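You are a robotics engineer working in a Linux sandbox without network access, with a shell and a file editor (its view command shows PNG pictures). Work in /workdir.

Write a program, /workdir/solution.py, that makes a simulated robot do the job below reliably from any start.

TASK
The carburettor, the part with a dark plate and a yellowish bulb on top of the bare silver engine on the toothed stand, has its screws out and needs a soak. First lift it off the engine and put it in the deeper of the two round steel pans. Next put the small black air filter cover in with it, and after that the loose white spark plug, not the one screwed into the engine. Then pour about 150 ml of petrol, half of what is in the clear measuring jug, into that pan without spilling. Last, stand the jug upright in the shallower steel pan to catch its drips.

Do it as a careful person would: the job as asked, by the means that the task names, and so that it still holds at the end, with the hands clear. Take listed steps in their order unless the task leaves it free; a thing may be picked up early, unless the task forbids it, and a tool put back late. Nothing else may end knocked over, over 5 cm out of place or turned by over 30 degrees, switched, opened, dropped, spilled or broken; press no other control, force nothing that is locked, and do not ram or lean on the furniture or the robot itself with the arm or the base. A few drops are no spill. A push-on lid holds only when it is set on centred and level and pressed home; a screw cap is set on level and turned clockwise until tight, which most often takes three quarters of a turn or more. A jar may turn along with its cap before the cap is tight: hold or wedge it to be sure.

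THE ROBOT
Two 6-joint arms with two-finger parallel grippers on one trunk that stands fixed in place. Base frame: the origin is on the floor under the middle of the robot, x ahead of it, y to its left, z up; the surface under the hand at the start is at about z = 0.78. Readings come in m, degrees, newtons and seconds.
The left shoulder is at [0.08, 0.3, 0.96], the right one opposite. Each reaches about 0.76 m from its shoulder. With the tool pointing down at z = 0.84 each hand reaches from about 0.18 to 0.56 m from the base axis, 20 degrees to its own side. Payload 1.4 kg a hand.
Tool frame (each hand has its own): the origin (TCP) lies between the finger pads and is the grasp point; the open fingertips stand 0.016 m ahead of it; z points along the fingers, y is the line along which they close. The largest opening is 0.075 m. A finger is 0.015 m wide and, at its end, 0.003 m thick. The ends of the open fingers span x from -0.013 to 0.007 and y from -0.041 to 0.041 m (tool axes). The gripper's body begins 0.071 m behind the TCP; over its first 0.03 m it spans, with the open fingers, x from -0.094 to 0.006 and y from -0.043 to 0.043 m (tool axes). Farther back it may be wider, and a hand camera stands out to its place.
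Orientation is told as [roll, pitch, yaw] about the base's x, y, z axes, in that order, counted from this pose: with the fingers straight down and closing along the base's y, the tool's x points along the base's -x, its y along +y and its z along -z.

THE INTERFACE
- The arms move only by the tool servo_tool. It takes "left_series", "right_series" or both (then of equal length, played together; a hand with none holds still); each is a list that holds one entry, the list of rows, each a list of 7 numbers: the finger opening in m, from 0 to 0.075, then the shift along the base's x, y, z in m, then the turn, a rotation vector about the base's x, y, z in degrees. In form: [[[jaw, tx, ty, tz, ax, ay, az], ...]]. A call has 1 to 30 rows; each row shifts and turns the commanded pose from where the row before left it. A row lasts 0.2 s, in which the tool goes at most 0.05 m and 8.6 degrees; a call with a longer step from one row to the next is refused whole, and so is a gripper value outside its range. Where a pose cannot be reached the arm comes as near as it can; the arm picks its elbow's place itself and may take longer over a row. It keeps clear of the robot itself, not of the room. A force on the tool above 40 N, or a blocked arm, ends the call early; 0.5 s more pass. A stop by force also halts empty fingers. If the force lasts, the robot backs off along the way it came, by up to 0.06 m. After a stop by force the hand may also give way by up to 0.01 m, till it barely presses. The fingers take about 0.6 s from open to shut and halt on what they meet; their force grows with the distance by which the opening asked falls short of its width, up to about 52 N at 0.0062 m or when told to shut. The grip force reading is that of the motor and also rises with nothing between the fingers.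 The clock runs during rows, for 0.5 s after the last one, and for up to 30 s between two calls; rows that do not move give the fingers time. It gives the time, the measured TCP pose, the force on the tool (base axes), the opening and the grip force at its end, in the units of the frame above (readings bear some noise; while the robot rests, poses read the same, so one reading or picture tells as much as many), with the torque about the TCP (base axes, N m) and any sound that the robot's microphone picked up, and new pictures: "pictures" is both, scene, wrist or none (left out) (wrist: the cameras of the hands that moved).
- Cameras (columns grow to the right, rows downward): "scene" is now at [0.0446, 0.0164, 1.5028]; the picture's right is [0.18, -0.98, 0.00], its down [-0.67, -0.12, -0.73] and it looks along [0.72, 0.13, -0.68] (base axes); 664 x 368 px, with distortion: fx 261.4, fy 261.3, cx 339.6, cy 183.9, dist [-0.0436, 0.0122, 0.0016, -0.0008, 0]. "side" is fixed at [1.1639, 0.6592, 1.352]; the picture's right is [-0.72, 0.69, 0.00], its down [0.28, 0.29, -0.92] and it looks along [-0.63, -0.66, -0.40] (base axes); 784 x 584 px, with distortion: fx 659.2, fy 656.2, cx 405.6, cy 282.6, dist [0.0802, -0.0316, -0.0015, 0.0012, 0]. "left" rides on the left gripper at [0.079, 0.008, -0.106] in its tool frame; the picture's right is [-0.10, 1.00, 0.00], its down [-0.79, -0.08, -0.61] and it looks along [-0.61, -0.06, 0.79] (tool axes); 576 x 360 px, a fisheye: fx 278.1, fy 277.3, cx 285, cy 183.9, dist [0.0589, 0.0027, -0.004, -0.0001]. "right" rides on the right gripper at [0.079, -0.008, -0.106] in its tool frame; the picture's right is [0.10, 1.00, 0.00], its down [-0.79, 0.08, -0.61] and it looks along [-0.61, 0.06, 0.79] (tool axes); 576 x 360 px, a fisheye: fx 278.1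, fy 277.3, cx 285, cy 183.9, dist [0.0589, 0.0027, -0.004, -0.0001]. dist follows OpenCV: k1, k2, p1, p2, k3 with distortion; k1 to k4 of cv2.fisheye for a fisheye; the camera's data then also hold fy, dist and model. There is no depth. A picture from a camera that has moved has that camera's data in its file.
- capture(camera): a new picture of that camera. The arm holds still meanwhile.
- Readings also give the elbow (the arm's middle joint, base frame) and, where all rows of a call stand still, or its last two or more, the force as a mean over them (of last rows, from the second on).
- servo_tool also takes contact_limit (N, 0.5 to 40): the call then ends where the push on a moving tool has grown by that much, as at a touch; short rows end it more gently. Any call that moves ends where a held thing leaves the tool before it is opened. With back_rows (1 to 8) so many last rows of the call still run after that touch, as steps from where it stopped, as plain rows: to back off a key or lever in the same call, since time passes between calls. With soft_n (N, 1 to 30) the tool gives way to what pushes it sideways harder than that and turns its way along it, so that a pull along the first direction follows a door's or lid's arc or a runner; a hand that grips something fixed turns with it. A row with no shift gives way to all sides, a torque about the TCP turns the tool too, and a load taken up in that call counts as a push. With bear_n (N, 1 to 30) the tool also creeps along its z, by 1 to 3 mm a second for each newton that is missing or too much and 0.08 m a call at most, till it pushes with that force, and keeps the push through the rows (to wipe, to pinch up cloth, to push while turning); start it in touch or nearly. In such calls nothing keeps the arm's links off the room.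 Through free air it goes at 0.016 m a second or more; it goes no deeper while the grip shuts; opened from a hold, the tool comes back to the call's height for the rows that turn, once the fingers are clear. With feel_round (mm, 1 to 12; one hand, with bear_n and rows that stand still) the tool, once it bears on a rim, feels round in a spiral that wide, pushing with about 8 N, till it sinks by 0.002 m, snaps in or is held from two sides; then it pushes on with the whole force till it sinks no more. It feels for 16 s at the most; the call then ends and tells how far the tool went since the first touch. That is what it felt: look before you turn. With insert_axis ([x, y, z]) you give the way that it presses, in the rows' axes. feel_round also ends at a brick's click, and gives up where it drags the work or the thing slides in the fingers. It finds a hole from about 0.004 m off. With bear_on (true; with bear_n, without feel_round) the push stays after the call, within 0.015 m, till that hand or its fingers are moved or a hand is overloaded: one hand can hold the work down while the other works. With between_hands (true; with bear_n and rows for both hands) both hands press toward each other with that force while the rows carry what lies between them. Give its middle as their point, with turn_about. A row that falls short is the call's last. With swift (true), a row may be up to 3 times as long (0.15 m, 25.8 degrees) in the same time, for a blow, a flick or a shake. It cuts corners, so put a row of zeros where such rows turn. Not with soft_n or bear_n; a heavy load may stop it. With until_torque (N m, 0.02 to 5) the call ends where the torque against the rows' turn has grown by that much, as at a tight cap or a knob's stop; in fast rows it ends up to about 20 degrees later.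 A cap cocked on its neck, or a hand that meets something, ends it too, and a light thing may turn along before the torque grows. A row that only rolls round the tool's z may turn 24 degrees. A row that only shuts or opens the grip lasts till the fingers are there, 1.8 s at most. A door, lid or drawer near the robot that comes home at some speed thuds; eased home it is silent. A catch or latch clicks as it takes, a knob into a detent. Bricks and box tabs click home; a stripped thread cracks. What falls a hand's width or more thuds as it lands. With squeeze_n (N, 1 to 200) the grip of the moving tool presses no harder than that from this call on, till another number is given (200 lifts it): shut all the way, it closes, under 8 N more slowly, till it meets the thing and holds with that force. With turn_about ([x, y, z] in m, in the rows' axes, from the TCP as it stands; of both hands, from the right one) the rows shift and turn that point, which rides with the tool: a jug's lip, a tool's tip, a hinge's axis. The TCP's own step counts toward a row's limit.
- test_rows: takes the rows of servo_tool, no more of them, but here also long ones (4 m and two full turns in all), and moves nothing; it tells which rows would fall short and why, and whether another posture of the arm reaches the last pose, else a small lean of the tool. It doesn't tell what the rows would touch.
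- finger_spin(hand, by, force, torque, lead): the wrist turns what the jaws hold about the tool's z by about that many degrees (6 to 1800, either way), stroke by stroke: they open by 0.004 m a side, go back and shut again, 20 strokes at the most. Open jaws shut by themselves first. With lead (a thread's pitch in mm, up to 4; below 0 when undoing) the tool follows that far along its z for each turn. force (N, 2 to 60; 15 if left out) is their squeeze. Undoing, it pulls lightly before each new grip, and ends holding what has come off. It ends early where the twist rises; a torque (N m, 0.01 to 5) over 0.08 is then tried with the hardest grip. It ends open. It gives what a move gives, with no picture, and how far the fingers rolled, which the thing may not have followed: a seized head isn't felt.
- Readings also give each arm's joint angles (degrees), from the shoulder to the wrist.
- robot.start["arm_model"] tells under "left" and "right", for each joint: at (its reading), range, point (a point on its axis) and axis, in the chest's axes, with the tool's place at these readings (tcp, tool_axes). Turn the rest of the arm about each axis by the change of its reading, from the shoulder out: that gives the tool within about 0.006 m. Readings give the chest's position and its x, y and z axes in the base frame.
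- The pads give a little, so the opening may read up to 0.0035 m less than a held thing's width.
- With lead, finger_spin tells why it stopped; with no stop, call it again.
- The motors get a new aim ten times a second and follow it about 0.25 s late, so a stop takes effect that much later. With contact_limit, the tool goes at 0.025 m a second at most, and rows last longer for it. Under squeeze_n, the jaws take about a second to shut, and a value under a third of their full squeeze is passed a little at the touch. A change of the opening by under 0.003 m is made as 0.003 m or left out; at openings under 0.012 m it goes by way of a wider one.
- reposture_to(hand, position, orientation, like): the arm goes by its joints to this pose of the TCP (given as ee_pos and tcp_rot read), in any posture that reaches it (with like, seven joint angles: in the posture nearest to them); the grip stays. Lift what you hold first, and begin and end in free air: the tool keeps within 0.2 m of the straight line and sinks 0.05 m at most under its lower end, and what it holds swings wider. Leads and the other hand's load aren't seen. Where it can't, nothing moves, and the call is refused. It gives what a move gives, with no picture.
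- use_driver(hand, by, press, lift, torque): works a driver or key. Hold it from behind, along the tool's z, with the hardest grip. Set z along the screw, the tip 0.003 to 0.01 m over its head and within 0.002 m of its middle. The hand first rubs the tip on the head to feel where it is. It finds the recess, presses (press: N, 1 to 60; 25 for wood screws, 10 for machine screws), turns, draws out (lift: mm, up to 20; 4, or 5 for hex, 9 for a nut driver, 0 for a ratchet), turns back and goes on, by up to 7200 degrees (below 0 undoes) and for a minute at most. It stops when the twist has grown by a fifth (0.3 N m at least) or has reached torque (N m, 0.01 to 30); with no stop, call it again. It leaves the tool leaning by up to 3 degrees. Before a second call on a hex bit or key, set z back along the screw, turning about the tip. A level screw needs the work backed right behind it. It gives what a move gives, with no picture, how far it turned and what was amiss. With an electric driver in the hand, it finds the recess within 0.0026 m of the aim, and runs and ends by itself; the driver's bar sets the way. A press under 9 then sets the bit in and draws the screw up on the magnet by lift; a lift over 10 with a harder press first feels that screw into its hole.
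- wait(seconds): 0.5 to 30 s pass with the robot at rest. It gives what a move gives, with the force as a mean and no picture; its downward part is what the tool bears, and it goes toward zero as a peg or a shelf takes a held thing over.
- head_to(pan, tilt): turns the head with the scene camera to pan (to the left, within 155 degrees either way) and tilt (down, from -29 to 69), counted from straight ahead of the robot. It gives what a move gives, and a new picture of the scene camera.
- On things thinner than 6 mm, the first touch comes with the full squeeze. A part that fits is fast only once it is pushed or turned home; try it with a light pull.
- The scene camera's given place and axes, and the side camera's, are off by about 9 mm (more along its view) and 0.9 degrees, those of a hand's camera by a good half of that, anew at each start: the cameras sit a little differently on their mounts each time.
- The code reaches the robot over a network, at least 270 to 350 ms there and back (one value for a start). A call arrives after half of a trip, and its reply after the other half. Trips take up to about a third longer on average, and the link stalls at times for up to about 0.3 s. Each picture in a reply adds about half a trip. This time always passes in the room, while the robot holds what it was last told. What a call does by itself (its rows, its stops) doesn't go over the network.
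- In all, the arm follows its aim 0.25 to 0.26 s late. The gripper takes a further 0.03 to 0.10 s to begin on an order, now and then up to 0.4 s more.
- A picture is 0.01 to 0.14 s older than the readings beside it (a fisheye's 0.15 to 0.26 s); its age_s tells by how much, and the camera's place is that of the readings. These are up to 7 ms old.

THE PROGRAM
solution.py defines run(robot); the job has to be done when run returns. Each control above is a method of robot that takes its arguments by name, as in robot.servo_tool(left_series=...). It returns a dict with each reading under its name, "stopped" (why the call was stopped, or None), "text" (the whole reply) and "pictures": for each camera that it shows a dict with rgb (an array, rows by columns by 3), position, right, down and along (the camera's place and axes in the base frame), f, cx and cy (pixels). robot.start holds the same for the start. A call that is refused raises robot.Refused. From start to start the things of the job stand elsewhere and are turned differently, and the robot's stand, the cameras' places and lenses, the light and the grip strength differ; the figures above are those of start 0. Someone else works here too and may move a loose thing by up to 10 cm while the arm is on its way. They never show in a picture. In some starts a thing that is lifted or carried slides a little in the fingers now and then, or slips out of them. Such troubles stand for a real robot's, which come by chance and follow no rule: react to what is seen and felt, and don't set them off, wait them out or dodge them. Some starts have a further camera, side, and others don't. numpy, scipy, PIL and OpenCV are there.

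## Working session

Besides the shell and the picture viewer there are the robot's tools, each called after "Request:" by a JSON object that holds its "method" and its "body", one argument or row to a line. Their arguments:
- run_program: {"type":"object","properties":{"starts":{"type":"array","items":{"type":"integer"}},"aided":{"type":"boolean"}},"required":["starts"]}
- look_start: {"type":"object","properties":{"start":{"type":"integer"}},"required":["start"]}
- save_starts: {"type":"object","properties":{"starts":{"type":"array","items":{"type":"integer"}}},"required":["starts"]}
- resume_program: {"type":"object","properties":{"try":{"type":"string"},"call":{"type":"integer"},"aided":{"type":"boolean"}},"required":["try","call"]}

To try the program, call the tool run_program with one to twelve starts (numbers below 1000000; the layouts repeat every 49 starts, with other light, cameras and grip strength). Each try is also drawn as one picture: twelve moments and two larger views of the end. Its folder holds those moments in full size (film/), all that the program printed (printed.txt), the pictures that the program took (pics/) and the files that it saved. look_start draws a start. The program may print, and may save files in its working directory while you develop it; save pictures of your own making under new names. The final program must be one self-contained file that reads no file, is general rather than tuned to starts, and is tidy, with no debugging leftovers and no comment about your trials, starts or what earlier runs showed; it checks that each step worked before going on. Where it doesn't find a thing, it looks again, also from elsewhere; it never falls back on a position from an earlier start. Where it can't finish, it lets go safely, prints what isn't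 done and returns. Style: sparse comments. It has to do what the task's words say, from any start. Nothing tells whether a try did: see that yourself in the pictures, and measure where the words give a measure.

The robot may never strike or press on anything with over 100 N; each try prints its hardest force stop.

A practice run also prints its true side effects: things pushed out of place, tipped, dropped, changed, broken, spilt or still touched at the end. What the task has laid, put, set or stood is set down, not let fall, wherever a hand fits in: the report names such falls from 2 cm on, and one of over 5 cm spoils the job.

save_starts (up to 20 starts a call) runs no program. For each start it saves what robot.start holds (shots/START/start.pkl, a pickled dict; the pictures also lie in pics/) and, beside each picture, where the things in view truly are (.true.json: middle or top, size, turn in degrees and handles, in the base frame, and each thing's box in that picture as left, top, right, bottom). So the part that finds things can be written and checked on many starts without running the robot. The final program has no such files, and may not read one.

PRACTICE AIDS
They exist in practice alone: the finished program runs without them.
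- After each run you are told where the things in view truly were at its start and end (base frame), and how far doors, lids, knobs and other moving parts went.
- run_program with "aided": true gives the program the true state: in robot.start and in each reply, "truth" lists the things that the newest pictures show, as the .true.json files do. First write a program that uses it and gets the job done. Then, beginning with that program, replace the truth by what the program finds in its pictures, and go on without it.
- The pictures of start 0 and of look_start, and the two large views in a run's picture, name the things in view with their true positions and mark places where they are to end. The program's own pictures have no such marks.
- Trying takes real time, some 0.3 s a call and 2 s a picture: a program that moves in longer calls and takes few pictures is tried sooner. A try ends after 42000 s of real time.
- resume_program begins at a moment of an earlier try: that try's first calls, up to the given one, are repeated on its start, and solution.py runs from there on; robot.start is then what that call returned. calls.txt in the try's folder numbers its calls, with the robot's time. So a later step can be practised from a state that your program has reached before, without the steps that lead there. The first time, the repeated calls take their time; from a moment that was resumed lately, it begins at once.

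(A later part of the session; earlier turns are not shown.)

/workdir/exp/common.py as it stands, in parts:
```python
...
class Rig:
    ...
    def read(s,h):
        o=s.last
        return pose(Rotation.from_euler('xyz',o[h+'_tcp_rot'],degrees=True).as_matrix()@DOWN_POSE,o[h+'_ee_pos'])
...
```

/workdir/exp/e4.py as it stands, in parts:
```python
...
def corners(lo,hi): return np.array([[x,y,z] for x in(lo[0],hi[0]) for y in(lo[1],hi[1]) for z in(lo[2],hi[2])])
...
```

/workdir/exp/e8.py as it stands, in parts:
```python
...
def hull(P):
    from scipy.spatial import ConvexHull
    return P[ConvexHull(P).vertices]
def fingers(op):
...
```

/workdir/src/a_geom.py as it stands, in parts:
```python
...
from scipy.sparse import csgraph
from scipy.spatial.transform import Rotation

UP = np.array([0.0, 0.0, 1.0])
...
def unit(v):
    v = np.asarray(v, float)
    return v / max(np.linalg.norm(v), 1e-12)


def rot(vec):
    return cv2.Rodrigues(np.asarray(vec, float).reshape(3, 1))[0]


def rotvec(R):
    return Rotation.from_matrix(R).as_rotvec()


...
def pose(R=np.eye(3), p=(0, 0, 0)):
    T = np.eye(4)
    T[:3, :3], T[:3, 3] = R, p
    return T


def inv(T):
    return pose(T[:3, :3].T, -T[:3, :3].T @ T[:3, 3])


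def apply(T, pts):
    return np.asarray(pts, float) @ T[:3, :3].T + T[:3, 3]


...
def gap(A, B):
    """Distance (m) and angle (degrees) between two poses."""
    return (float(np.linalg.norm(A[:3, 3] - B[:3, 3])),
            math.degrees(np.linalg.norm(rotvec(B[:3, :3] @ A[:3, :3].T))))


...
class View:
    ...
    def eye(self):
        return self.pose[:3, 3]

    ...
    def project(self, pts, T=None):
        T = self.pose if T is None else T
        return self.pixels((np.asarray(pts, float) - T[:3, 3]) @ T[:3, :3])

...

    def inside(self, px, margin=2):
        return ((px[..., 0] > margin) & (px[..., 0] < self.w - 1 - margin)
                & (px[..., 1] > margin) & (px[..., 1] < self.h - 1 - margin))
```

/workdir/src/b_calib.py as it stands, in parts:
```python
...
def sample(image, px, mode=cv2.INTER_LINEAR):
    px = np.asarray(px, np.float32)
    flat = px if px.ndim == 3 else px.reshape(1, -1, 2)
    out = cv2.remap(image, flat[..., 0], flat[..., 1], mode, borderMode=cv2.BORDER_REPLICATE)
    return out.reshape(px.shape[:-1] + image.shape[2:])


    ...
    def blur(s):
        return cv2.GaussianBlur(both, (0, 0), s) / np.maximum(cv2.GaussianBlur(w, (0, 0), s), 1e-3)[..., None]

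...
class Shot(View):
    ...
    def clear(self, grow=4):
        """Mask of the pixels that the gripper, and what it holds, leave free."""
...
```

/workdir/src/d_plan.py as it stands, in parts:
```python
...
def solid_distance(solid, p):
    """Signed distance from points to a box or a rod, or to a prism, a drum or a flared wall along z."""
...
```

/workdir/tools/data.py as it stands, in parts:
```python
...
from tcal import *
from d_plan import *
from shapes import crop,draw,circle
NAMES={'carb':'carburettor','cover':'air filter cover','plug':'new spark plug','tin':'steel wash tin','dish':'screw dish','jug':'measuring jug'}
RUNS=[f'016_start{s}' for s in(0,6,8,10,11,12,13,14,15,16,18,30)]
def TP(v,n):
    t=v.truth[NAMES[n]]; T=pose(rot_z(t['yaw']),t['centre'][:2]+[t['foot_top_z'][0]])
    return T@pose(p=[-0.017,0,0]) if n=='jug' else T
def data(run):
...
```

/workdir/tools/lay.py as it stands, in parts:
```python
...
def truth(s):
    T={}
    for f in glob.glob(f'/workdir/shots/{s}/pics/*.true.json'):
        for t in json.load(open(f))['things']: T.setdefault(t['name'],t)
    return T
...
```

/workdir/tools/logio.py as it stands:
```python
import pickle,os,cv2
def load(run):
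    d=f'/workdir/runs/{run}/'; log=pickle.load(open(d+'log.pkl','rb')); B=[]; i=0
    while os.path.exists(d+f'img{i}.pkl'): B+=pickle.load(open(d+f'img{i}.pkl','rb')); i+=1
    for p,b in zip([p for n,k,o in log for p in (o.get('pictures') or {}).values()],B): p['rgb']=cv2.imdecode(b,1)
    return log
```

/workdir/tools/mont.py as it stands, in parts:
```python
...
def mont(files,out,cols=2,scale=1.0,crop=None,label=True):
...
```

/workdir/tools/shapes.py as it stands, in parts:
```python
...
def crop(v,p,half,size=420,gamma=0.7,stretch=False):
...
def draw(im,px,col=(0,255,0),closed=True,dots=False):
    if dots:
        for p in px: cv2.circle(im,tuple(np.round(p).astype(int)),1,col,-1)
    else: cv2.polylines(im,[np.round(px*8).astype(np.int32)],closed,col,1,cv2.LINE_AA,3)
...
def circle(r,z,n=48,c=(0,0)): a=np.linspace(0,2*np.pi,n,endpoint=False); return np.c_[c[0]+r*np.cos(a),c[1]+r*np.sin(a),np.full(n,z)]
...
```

View /workdir/v/a.png

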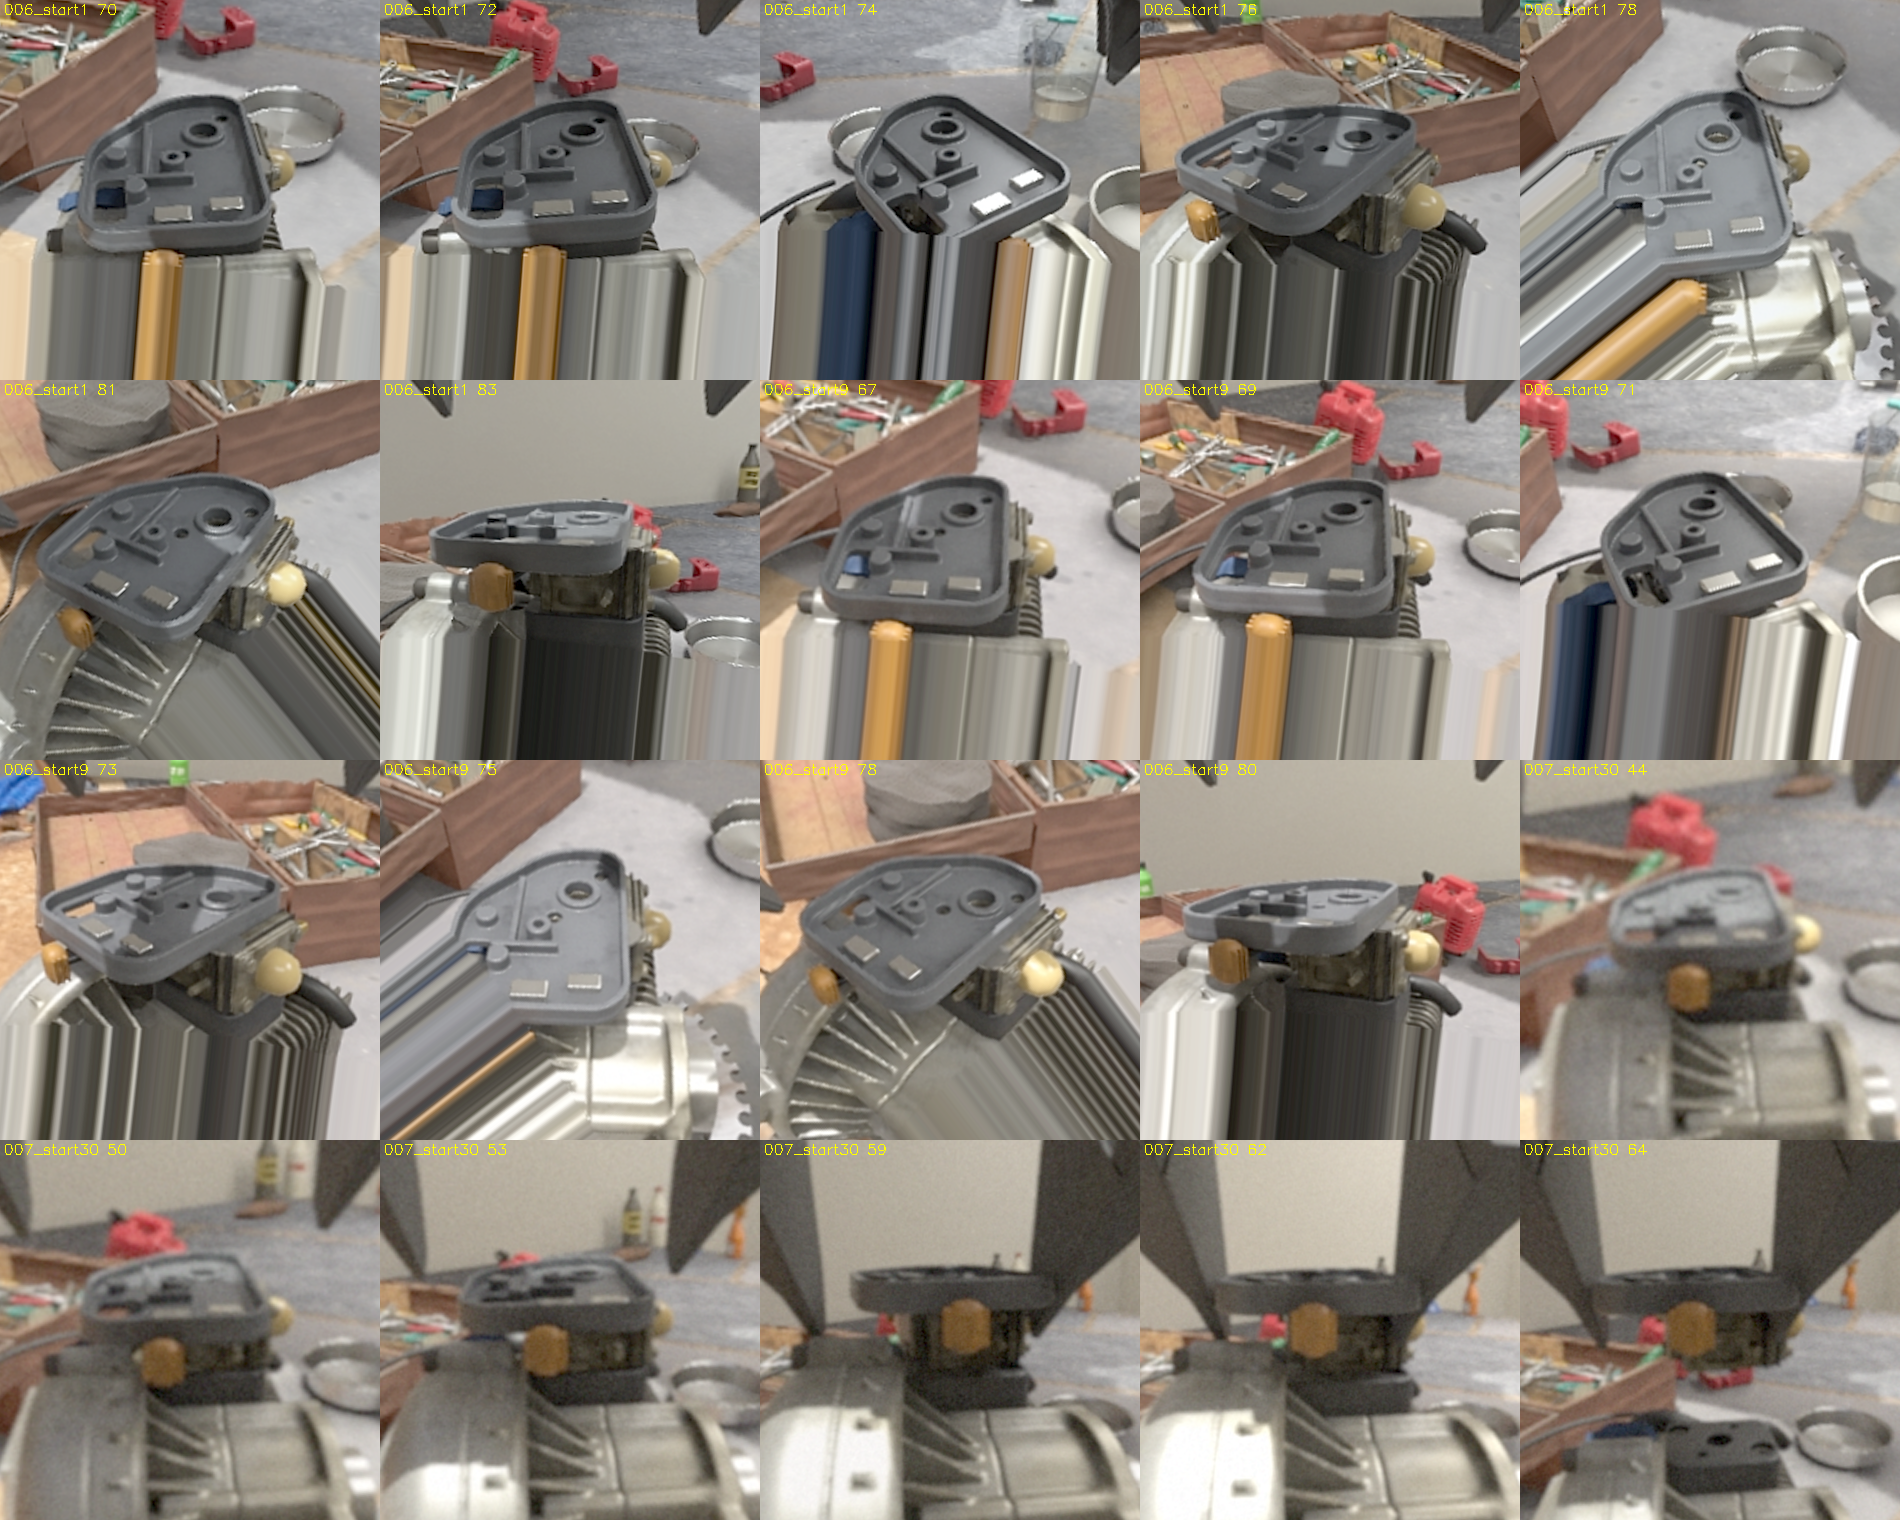

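```bash
cd /workdir && cat > src/e_fit.py <<'E'
from d_plan import *
# Kinds of marks: any edge, a step in brightness, a step in yellowness, red print.
EDGE, LIGHT, WARM, RED = range(4)
BINS = 8


def ring(r, z, at=(0, 0), n=32):
    a = np.linspace(0, 2 * np.pi, n + 1)
    return np.c_[at[0] + r * np.cos(a), at[1] + r * np.sin(a), np.full(n + 1, z)]


def loop(corners, z):
    return np.array([(x, y, z) for x, y in list(corners) + [corners[0]]])


def square(half, step):
    u = np.arange(-round(half / step), round(half / step) + 1) * step
    return np.stack(np.meshgrid(u, u, [0.0]), -1).reshape(-1, 3)


def corners_of(solid):
    kind, a, b = solid[:3]
    if kind == "box":
        return np.stack(np.meshgrid(*zip(a, b)), -1).reshape(-1, 3)
    if kind == "prism":
        return np.vstack([loop(a, z) for z in b])
    if kind == "drum":
        return np.vstack([ring(a, z) for z in b])
    if kind == "wall":
        return np.vstack([ring(r + solid[3], z) for r, z in (a, b)])
    ball = np.vstack([ring(math.cos(t), math.sin(t), n=12) for t in np.linspace(-1.4, 1.4, 7)]) * solid[3]
    return np.vstack([ball + a, ball + b])


def facing(direction):
    z = unit(direction)
    x = unit(np.cross(z, UP if abs(z[2]) < 0.999 else (1, 0, 0)))
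    return np.array([x, np.cross(z, x), z]).T


def in_sight(distance, points, eye, depth):
    rays = eye - points
    rays /= np.linalg.norm(rays, axis=1)[:, None]
    steps = np.arange(0.0, min(depth, np.linalg.norm(eye - points.mean(0)) - 0.03), 0.0035)
    return distance(points[:, None] + rays[:, None] * steps[:, None]).min(1, initial=1) > -0.001


class Shape:
    """A thing's solids, and the marks that their outlines and its painted or creased lines leave in a picture."""

    def __init__(self, parts, lines=(), clear=False):
        self.solids = [solid for solid, _ in parts]
        self.parts = [(corners_of(solid), marks) for solid, marks in parts]
        self.lines = [(np.array(points, float), marks) for points, marks in lines]
        self.clear = clear
        points = np.vstack([p for p, _ in self.parts])
        self.hull = points[ConvexHull(points).vertices]
        self.middle = (points.min(0) + points.max(0)) / 2
        self.radius = np.linalg.norm(points - self.middle, axis=1).max()

    def distance(self, points):
        return np.min([solid_distance(solid, points) for solid in self.solids], 0)

    def marks(self, eye, spacing):
        """Rows of point, tangent, kind and weight, as seen from the eye; all in the thing's axes."""
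        axes = facing(self.middle - eye)

        def flat(points):
            local = (points - eye) @ axes
            return local[:, :2] / local[:, 2:] * np.linalg.norm(self.middle - eye)

        curves = list(self.lines)
        for points, marks in self.parts:
            order = cv2.convexHull(flat(points).astype(np.float32) * 1000, clockwise=True, returnPoints=False)[:, 0]
            curves.append((points[np.r_[order, order[0]]], marks))
        rows = []
        for points, marks in curves:
            run = np.r_[0, np.cumsum(np.linalg.norm(np.diff(flat(points), axis=0), axis=1) + 1e-9)]
            n = max(min(len(points), 10), round(run[-1] / spacing))
            at = np.interp((np.arange(n) + 0.5) / n * run[-1], run, np.arange(len(run)))
            along = np.diff(points, axis=0)[at.astype(int)]
            spots = points[at.astype(int)] + along * (at % 1)[:, None]
            rows += [np.c_[spots, along, np.full(n, kind), np.full(n, weight * run[-1] / n)]
                     for kind, weight in marks.items()]
        rows = np.vstack(rows)
        return rows if self.clear else rows[in_sight(self.distance, rows[:, :3], eye, 1.6 * self.radius)]


def edge_filters():
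    y, x = np.mgrid[-6:7, -6:7].astype(np.float32)
    for a in np.arange(BINS) * np.pi / BINS:
        along, across = x * math.cos(a) + y * math.sin(a), x * math.sin(a) - y * math.cos(a)
        kernel = across * np.exp(-along ** 2 / 12.5 - across ** 2 / 2)
        yield 2 * kernel / np.abs(kernel).sum()


def blurred(image, sigma):
    if sigma > 3:
        size = (2 * round(sigma * 1.2) + 1,) * 2
        return cv2.blur(cv2.blur(image, size), size)
    return cv2.GaussianBlur(image, (0, 0), sigma)


class Patch:
    """The part of a picture that shows a ball of space, as maps of the marks found there."""

    def __init__(self, view, centre, radius, cell=0.0007):
        self.view = view
        self.far = np.linalg.norm(centre - view.eye)
        self.axes = facing(centre - view.eye)
        wide = math.tan(math.asin(min(radius / self.far, 0.8)))
        self.f = min(1.2 * view.f[0], self.far / cell, 170 / wide)
        self.half = int(wide * self.f) + 6
        u = np.arange(-self.half, self.half + 1) / self.f
        px = view.project(np.dstack(np.meshgrid(u, u) + (np.ones((len(u),) * 2),)) @ self.axes.T + view.eye)
        self.valid = view.inside(px) * sample(view.clear(), px, cv2.INTER_NEAREST).astype(np.float32)
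        rgb = blurred(view.rgb, 0.5 * view.f[0] / self.f) if self.f < 0.8 * view.f[0] else view.rgb
        self.rgb = sample(rgb, px, cv2.INTER_CUBIC)
        self.log = np.log(self.rgb + np.float32(14))
        self.grey = self.log.mean(2)
        edges = np.abs([cv2.filter2D(self.grey, -1, kernel) for kernel in edge_filters()]) * self.valid
        strongest = edges.max(0)
        edges *= (edges / (strongest + 1e-6)) ** 2
        self.edges = np.tanh(edges / (0.02 + 1.5 * blurred(strongest, 3)))
        self.cache = {}

    def maps(self, kind, slack):
        if (kind, slack) in self.cache:
            return self.cache[kind, slack]
        r = slack * self.f / self.far
        if kind in (LIGHT, WARM):
            sigma = max(0.8 * r, 1.0)
            level = blurred(self.grey / 0.4 if kind == LIGHT else (self.log[..., 1] - self.log[..., 2]) / 0.25, sigma)
            gy, gx = np.float32(2.5 * sigma) * np.array(np.gradient(level))
            maps = [np.tanh(gx * math.sin(a) - gy * math.cos(a)) for a in np.arange(BINS) * np.pi / BINS]
        else:
            maps = self.edges
            if kind == RED:
                size = 2 * round(0.003 * self.f / self.far) + 3
                red = cv2.morphologyEx(blurred(self.log[..., 0] - self.log[..., 1], 1.0), cv2.MORPH_TOPHAT,
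                                       np.ones((size, size)))
                maps = [np.tanh((red / 0.08) ** 2) * self.valid]
            disc = cv2.getStructuringElement(cv2.MORPH_ELLIPSE, (2 * round(0.5 * r) + 1,) * 2)
            maps = [blurred(cv2.dilate(m, disc), max(0.45 * r, 0.6)) for m in maps]
            maps = [1.6 * (m - blurred(m, 2 * r + 4)) for m in maps]
        self.cache[kind, slack] = np.vstack([m * self.valid for m in maps])
        return self.cache[kind, slack]

    def scorer(self, shape, T, slack, blocked=None):
        """A function that rates poses near T by the marks found, and the share of the marks in view."""
        rows = shape.marks(apply(inv(T), self.view.eye), max(shape.radius / 20, slack * shape.radius / 0.05))
        rows[:, 7] /= np.abs(rows[:, 7]).sum()
        if blocked is not None:
            rows[:, 7] *= in_sight(blocked, apply(T, rows[:, :3]), self.view.eye, 0.3)
        local = (apply(T, rows[:, :3]) - self.view.eye) @ self.axes
        along = rows[:, 3:6] @ T[:3, :3].T @ self.axes
        along = along[:, :2] * local[:, 2:] - local[:, :2] * along[:, 2:]
        way = np.round(np.arctan2(along[:, 1], along[:, 0]) / np.pi * BINS).astype(int) % (2 * BINS)
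        kinds, size = rows[:, 6].astype(int), 2 * self.half + 1
        weights = np.float32(rows[:, 7] * np.where((way >= BINS) & np.isin(kinds, (LIGHT, WARM)), -1, 1))
        offsets = np.float32((way % BINS) * size * (kinds != RED))
        points = np.float32(np.c_[rows[:, :3], np.ones(len(rows))].T)
        camera = np.array([[self.f, 0, self.half], [0, self.f, self.half], [0, 0, 1]]) @ inv(
            pose(self.axes, self.view.eye))[:3]

        def rate(poses):
            cameras = np.float32(camera @ poses).reshape(-1, 4)
            total = 0
            for kind in set(kinds):
                some = kinds == kind
                x, y, z = (cameras @ points[:, some]).reshape(len(poses), 3, -1).transpose(1, 0, 2)
                total += cv2.remap(self.maps(kind, slack), x / z, np.clip(y / z, 0, size - 1) + offsets[some],
                                   cv2.INTER_LINEAR) @ weights[some]
            return total

        seen = sample(self.valid, local[:, :2] / local[:, 2:] * self.f + self.half)
        return rate, float(seen @ np.abs(weights))


def patches_of(views, centre, radius, cell=0.0007):
    return [Patch(v, centre, radius, cell) for v in views
            if v.inside(v.project(centre), -20) and unit(centre - v.eye) @ v.pose[:3, 2] > 0.4]


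def search(shape, views, poses, shifts, slack, keep=1):
    """Tries every pose at every shift. Gives the best few that differ, with their scores."""
    centre = apply(poses[0], shape.middle)
    patches = patches_of(views, centre, shape.radius + np.linalg.norm(shifts, axis=1).max() + 0.01, slack / 3)
    found = []
    for T in poses if patches else ():
        tries = np.tile(T, (len(shifts), 1, 1))
        tries[:, :3, 3] += shifts
        scores = np.mean([p.scorer(shape, T, slack)[0](tries) for p in patches], 0)
        found.append((scores.max(), tries[scores.argmax()]))
    return distinct(found, keep)


def distinct(found, keep, far=0.015, angle=35):
    best = []
    for score, T in sorted(found, key=lambda f: -f[0]):
        if len(best) < keep and all(np.greater(gap(T, other), (far, angle)).any() for _, other in best):
            best.append((score, T))
    return best


def fit(shape, views, T, shift, turn, axes=np.eye(3), blocked=None, slacks=(0.005, 0.0025, 0.001)):
    """Moves a pose by about the given shifts (m) and turns (degrees) to where the marks agree best."""
    spread = np.r_[np.radians(np.ones(3) * turn), np.ones(3) * shift]
    start, centre = T, apply(T, shape.middle)
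    patches = patches_of(views, centre, shape.radius + 2.5 * spread[3:].max() + 0.012)
    rng = np.random.default_rng(0)

    def poses(z):
        x = z * spread
        R = Rotation.from_rotvec(x[:, :3] @ axes.T).as_matrix()
        out = np.tile(start, (len(z), 1, 1))
        out[:, :3, :3], out[:, :3, 3] = R @ start[:3, :3], R @ (start[:3, 3] - centre) + centre + x[:, 3:] @ axes.T
        return out

    mean, cov, score = np.zeros(6), np.eye(6) / 3, 0.0
    for slack in slacks if patches else ():
        rates, seen = zip(*[p.scorer(shape, T, slack, blocked) for p in patches])
        cov = 3 * cov + 0.003 * np.eye(6)
        for count in (500, 200, 200, 200):
            z = mean + rng.normal(size=(count, 6)) @ np.linalg.cholesky(cov).T
            scores = sum(rate(poses(z)) for rate in rates) / max(sum(seen), 0.4)
            elite = z[np.argsort(0.003 * (z ** 2).sum(1) - scores)[:20]]
            mean, cov = elite.mean(0), 0.8 * np.cov(elite.T) + 0.2 * cov
        T, score = poses(mean[None])[0], float(scores.max())
    return score, T
E
cat > src/f_things.py <<'E'
from e_fit import *
PLATE = np.array([(-0.0395, -0.033), (-0.037, -0.039), (-0.031, -0.0415), (0.014, -0.0415), (0.020, -0.039),
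                  (0.0225, -0.033), (0.0225, 0.030), (0.020, 0.037), (0.014, 0.040), (0.002, 0.040), (-0.008, 0.036),
                  (-0.030, 0.016), (-0.0395, 0.004)])
FLANGE = np.array([(0.017, -0.041), (0.021, -0.036), (0.029, 0), (0.032, 0.02), (0.032, 0.040), (-0.032, 0.040),
                   (-0.032, 0.02), (-0.029, 0), (-0.021, -0.036), (-0.017, -0.041)])
PLAIN, DARK = {EDGE: 1}, {EDGE: 0.7, LIGHT: -0.7}
SHAPES = {
    "carb": Shape([(("prism", PLATE, (0.029, 0.037)), {EDGE: 1, LIGHT: -0.3}),
                   (("box", (-0.01, -0.008, 0), (0.0345, 0.036, 0.029)), {LIGHT: -0.4}),
                   (("rod", (0.038, 0.013, 0.015), (0.044, 0.013, 0.015), 0.009), {WARM: 3}),
                   (("rod", (-0.005, -0.05, 0.026), (-0.005, -0.05, 0.028), 0.0065), {WARM: 3}),
                   (("box", (0.005, 0.03, 0.005), (0.039, 0.05, 0.025)), {})],
                  [(loop(PLATE, 0.037), {EDGE: 0.5})]),
    "cover": Shape([(("prism", FLANGE, (0, 0.014)), DARK),
                    (("box", (-0.0175, -0.03, 0), (0.0175, 0.04, 0.025)), DARK)]),
    "plug": Shape([(("drum", 0.0095, (0.0, 0.012)), PLAIN), (("drum", 0.007, (0.012, 0.0235)), DARK),
                   (("drum", 0.0055, (-0.015, 0.0)), {EDGE: 1, LIGHT: 1}), (("drum", 0.003, (-0.0235, -0.015)), PLAIN)]),
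    "tin": Shape([(("wall", (0.0735, 0.003), (0.080, 0.054), 0.003), {}), (("drum", 0.072, (0, 0.004)), {})],
                 [(ring(0.083, 0.057), PLAIN), (ring(0.077, 0.057), PLAIN), (ring(0.07, 0.004), {EDGE: 0.5, LIGHT: 0.5})]),
    "dish": Shape([(("wall", (0.067, 0.003), (0.072, 0.039), 0.002), {EDGE: 0.5}), (("drum", 0.066, (0, 0.013)), {})],
                  [(ring(0.073, 0.041), PLAIN), (ring(0.065, 0.013), {EDGE: 0.5})]),
    "jug": Shape([(("wall", (0.046, 0.001), (0.0585, 0.144), 0.001), PLAIN),
                  (("box", (0.089, -0.01, 0.025), (0.102, 0.01, 0.13)), PLAIN),
                  (("box", (0.058, -0.01, 0.127), (0.095, 0.01, 0.14)), PLAIN)],
                 [(ring(0.0595, 0.144), PLAIN), (ring(0.0505, 0.045), {EDGE: 2})], clear=True),
}
E
python - <<'E'
import re
s=open('/workdir/src/a_geom.py').read()
s=s.replace("from scipy.spatial.transform import Rotation","from scipy.spatial import ConvexHull\nfrom scipy.spatial.transform import Rotation")
s=s.replace('''    def inside(self, px, margin=2):''','''    def clear(self):
        return np.ones((self.h, self.w), np.uint8)

    def inside(self, px, margin=2):''')
open('/workdir/src/a_geom.py','w').write(s)
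E
sed -i 's/from d_plan import \*/from f_things import */' tools/data.py
cat >> tools/data.py <<'E'
COL={0:(0,255,0),1:(255,128,0),2:(0,255,255),3:(255,0,255)}
def overlay(v,sh,T,half=None,size=380,gamma=0.65,label='',stretch=False,sp=0.002):
    im,pr=crop(v,apply(T,sh.middle),half or sh.radius*1.25,size,gamma,stretch); rows=sh.marks(apply(inv(T),v.eye),sp*sh.radius/0.05)
    for k in(1,0,2,3):
        for p in pr(apply(T,rows[rows[:,6]==k,:3])):
            x,y=np.round(p).astype(int)
            if 0<=x<size-1 and 0<=y<size-1: im[y:y+2,x:x+2]=COL[k]
    cv2.putText(im,f'{v.i} {v.name} {label}',(3,14),0,0.45,(0,255,255),1); return im
def TT(v,n):
    T=TP(v,n)
    if n=='plug': T[2,3]=v.truth[NAMES[n]]['centre'][2]; T=T@pose(rot([0,np.pi/2,0]))
    return T
def diff(T,T0,sh):
    return np.r_[(apply(T,sh.middle)-apply(T0,sh.middle))*1e3,np.degrees(rotvec(T[:3,:3]@T0[:3,:3].T))].round(1)
E
cat > /tmp/a.py <<'E'
import sys; sys.path.insert(0,'/workdir/tools')
from data import *
ims=[]
c,S=data('016_start11')
for n in SHAPES:
    V=[c.overview]+[v for v in S if v.name=='survey' or (v.name==n and n!='jug')]+[v for v in S if v.name=='carb held' and n in('tin','dish')]
    sh=SHAPES[n]; T0=TT(c.overview,n); t=time.time()
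    s,T=fit(sh,V,T0,0.005,(0,0,5*(n not in('tin','dish')))); print(n,round(s,2),diff(T,T0,sh),round(time.time()-t,1))
    m=apply(T,sh.middle); V=[v for v in V[1:] if v.inside(v.project(m),20) and sample(v.clear(),v.project(m)[None])[0]]; V.sort(key=lambda v:np.linalg.norm(v.eye-m))
    ims+=[overlay(v,sh,T) for v in ([c.overview]+V+V)[:5]]
mont(ims,'v/a.png',5)
E
python /tmp/a.py
```

```text
carb 0.32 [ 1.4  3.1  2.6  0.   0.  -3.1] 0.5
cover 0.55 [2.3 2.4 0.  0.  0.  0.4] 0.5
plug 0.28 [ 1.5 -4.3  0.2  0.  -0.  -0.7] 0.2
tin 0.41 [-1.8 -1.9 -0.5  0.   0.   0. ] 0.5
dish 0.26 [-0.5 -2.6  1.9  0.   0.   0. ] 0.4
jug 0.35 [-1.5 -2.5  0.8  0.   0.  -0.2] 0.7
```

View /workdir/v/a.png

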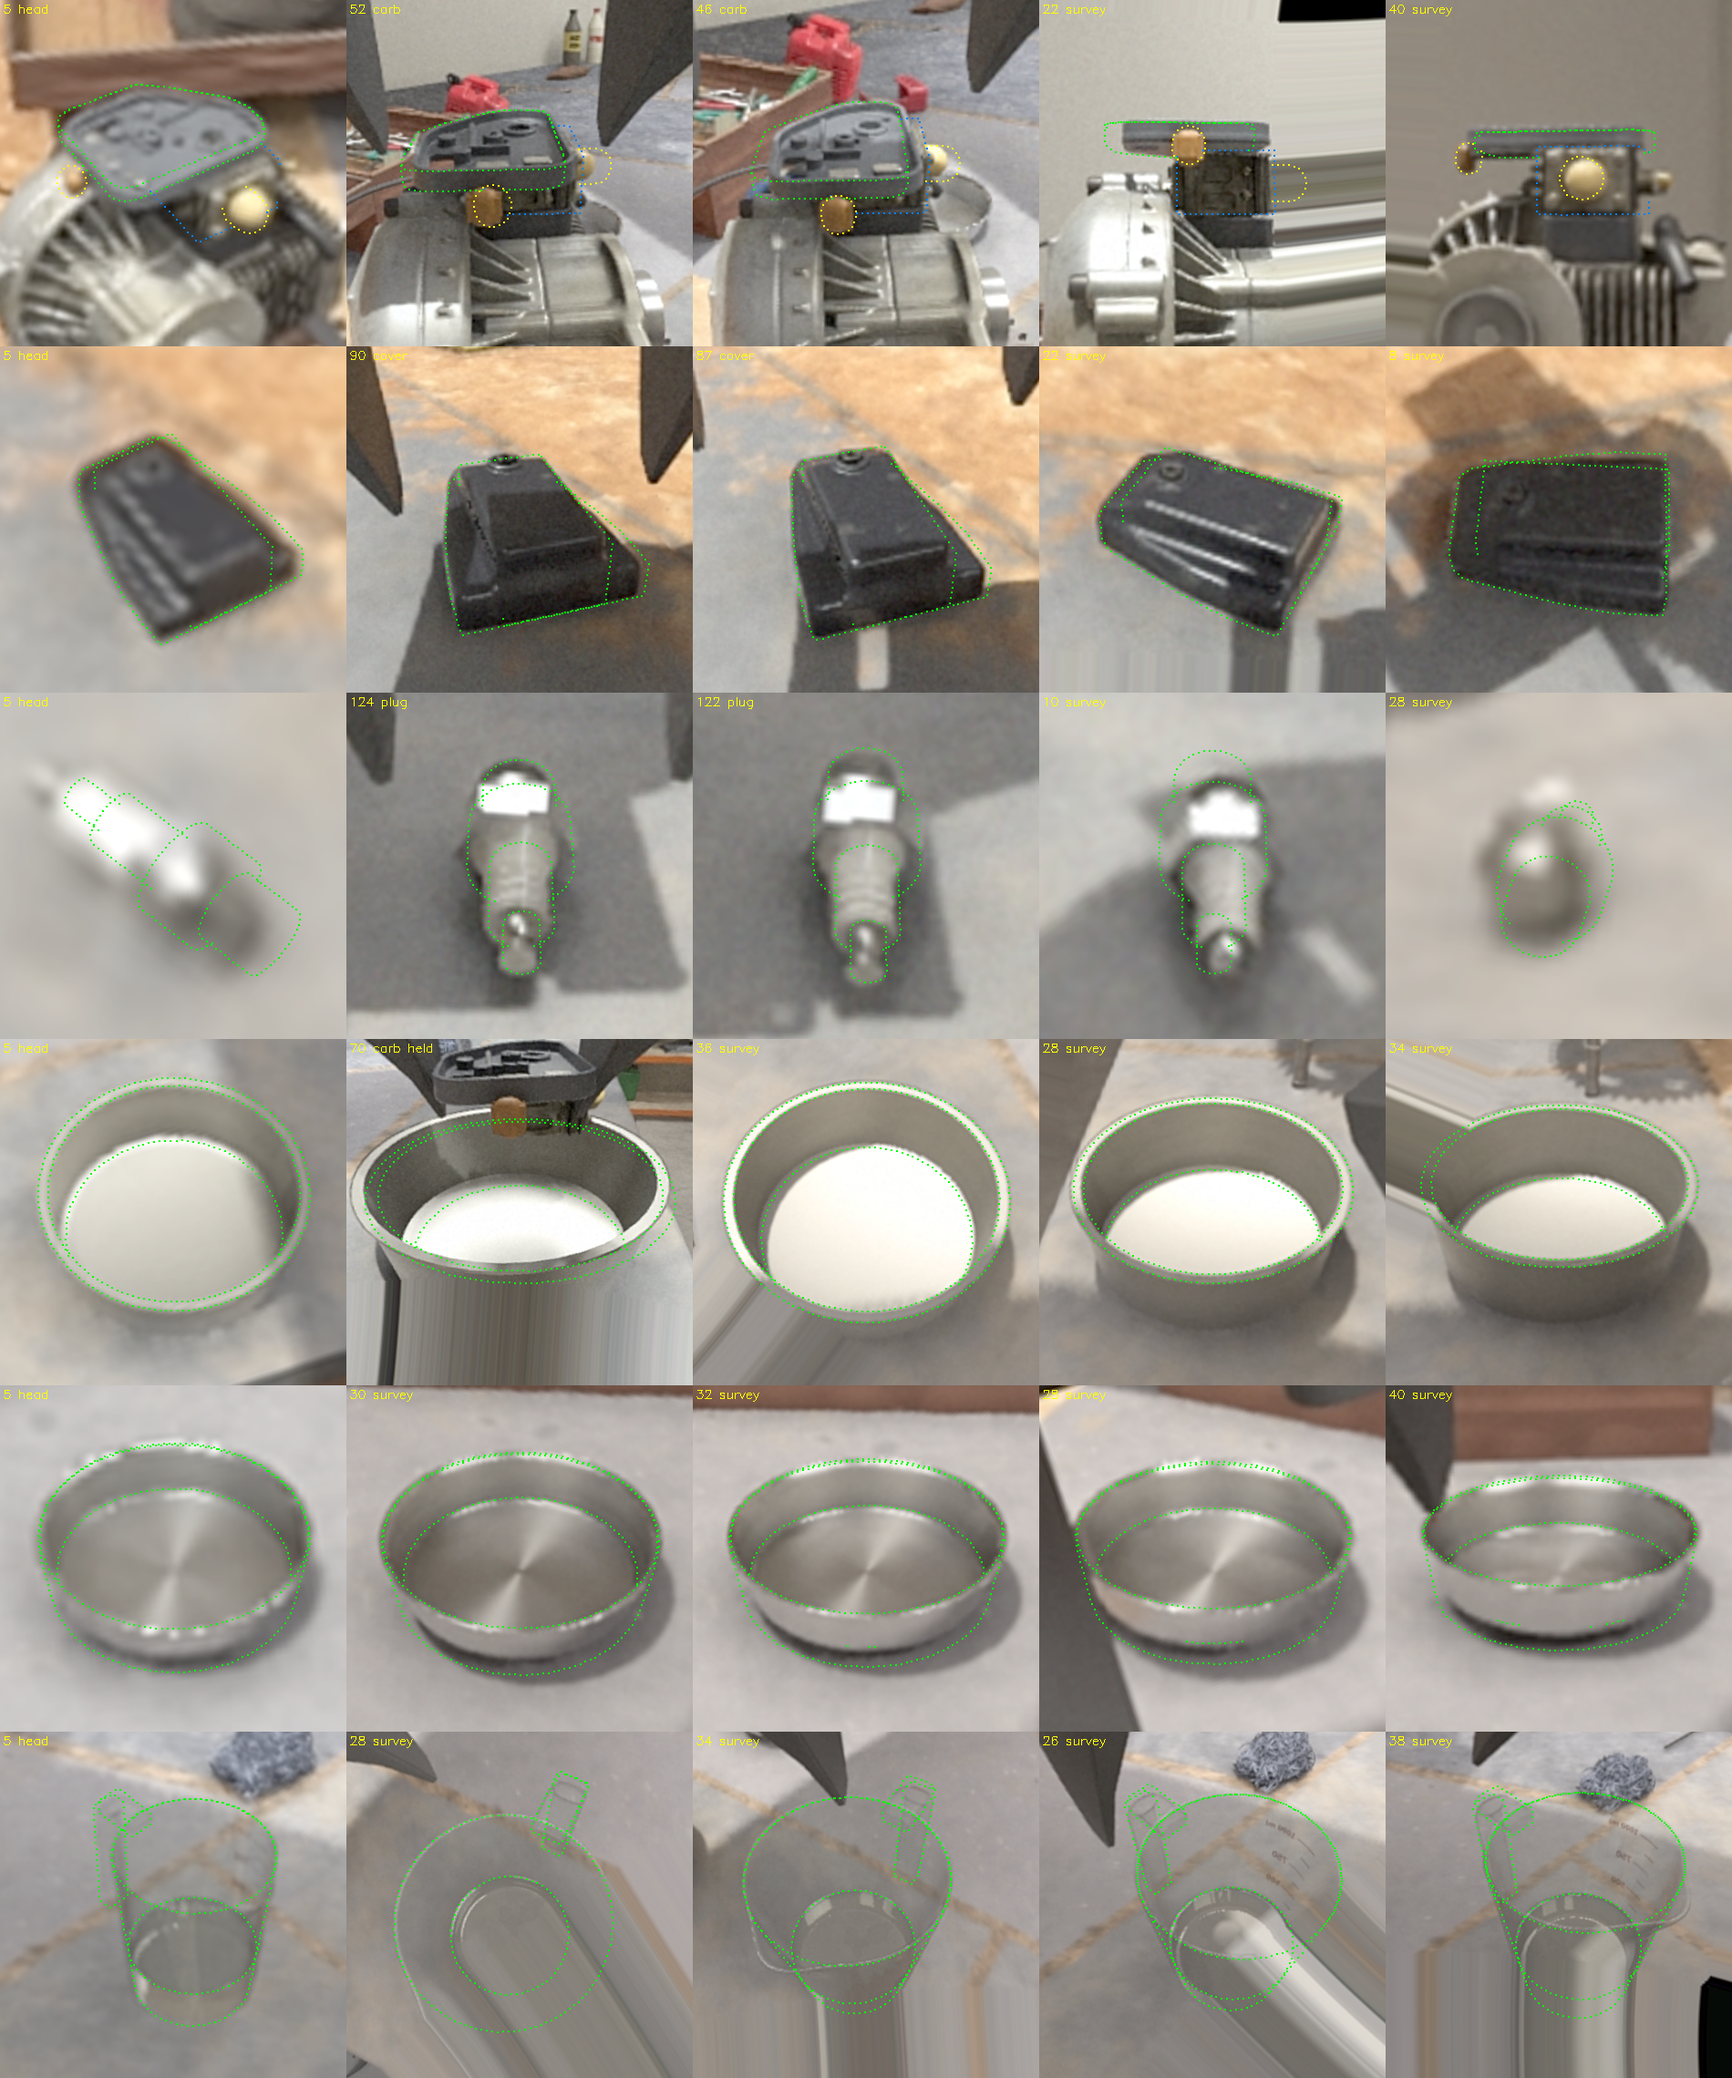

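```bash
cd /workdir && cat > /tmp/a.py <<'E'
import sys; sys.path.insert(0,'/workdir/tools')
from data import *
import shapes
pl=Shape([(("prism", PLATE, (0.029, 0.037)), {EDGE: 1, LIGHT: -0.3})],[(loop(PLATE, 0.037), {EDGE: 0.5})])
F=[]
for r in RUNS:
    c,S=data(r)
    for v in S:
        if v.name=='carb in':
            s,T=fit(pl,[v],TP(v,'carb'),(0.005,0.005,0.001),(0,0,3)); F.append((v,T)); print(r,round(s,2),diff(T,TP(v,'carb'),pl))
u=np.arange(-0.065,0.065,0.0002); ims=[]
for z in(0.037,0.033,0.026,0.015):
    P=np.dstack(np.meshgrid(u,-u)+(np.full((len(u),)*2,z),))
    A=np.mean([sample(v.rgb,v.project(apply(T,P)),cv2.INTER_CUBIC) for v,T in F],0); im=(255*(A[...,::-1]/255)**0.6).astype(np.uint8).copy()
    pr=lambda Q:np.c_[(Q[:,0]+0.065)/0.0002,(0.065-Q[:,1])/0.0002]
    draw(im,pr(PLATE))
    for k in range(-6,7):
        for j in range(-6,7): cv2.circle(im,tuple(pr(np.array([[k*0.01,j*0.01]]))[0].astype(int)),2 if k*j==0 else 1,(0,0,255),-1)
    cv2.putText(im,str(z),(3,14),0,0.5,(0,255,255),1); ims.append(im)
mont(ims,'v/a.png',2)
E
python /tmp/a.py
```

```text
016_start0 0.56 [-3.7 -1.1  1.1  0.   0.  -0.2]
016_start0 0.37 [-5.3  0.7  0.4  0.   0.  -0.1]
016_start6 0.59 [-4.7 -2.6  0.4  0.   0.  -0.2]
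016_start6 0.38 [-4.3  0.1 -0.8  0.   0.  -0.1]
016_start8 0.55 [ 0.6 -3.5  3.1  0.   0.  -0.2]
016_start8 0.39 [-2.4  0.  -0.3  0.   0.  -0.4]
016_start10 0.56 [ 4.8 -4.3  2.3  0.   0.   1. ]
016_start10 0.41 [ 5.8 -2.7  1.   0.   0.   2.1]
016_start11 0.47 [ 0.8 -4.6  3.   0.   0.   0.1]
016_start11 0.4 [-1.9 -0.3  1.2  0.   0.   0.5]
016_start12 0.48 [ 1.3 -2.   2.9  0.   0.  -0.3]
016_start12 0.4 [-0.3  1.1  0.5  0.   0.   0.1]
016_start13 0.6 [-3.1 -0.   1.1  0.   0.  -0.3]
016_start13 0.4 [-1.2  2.9 -0.3  0.   0.  -0.4]
016_start14 0.51 [-1.8 -5.1  3.   0.   0.   0. ]
016_start14 0.39 [-2.3  0.5  0.2  0.   0.   0.2]
016_start15 0.51 [-4.5 -1.9  2.5  0.   0.  -0.1]
016_start15 0.34 [-3.1  0.3  1.2  0.   0.   1.2]
016_start16 0.53 [-2.3 -2.8  0.2  0.   0.   0.9]
016_start16 0.39 [-3.2 -0.6 -0.8  0.   0.   0.4]
016_start18 0.5 [-1.8 -2.5  0.6  0.   0.   0.2]
016_start18 0.41 [ 0.1 -0.3 -1.3  0.   0.   1.1]
016_start30 0.49 [-2.5 -2.8  0.6  0.   0.  -0.2]
016_start30 0.36 [-2.2  0.7 -0.1  0.   0.   0.1]
```

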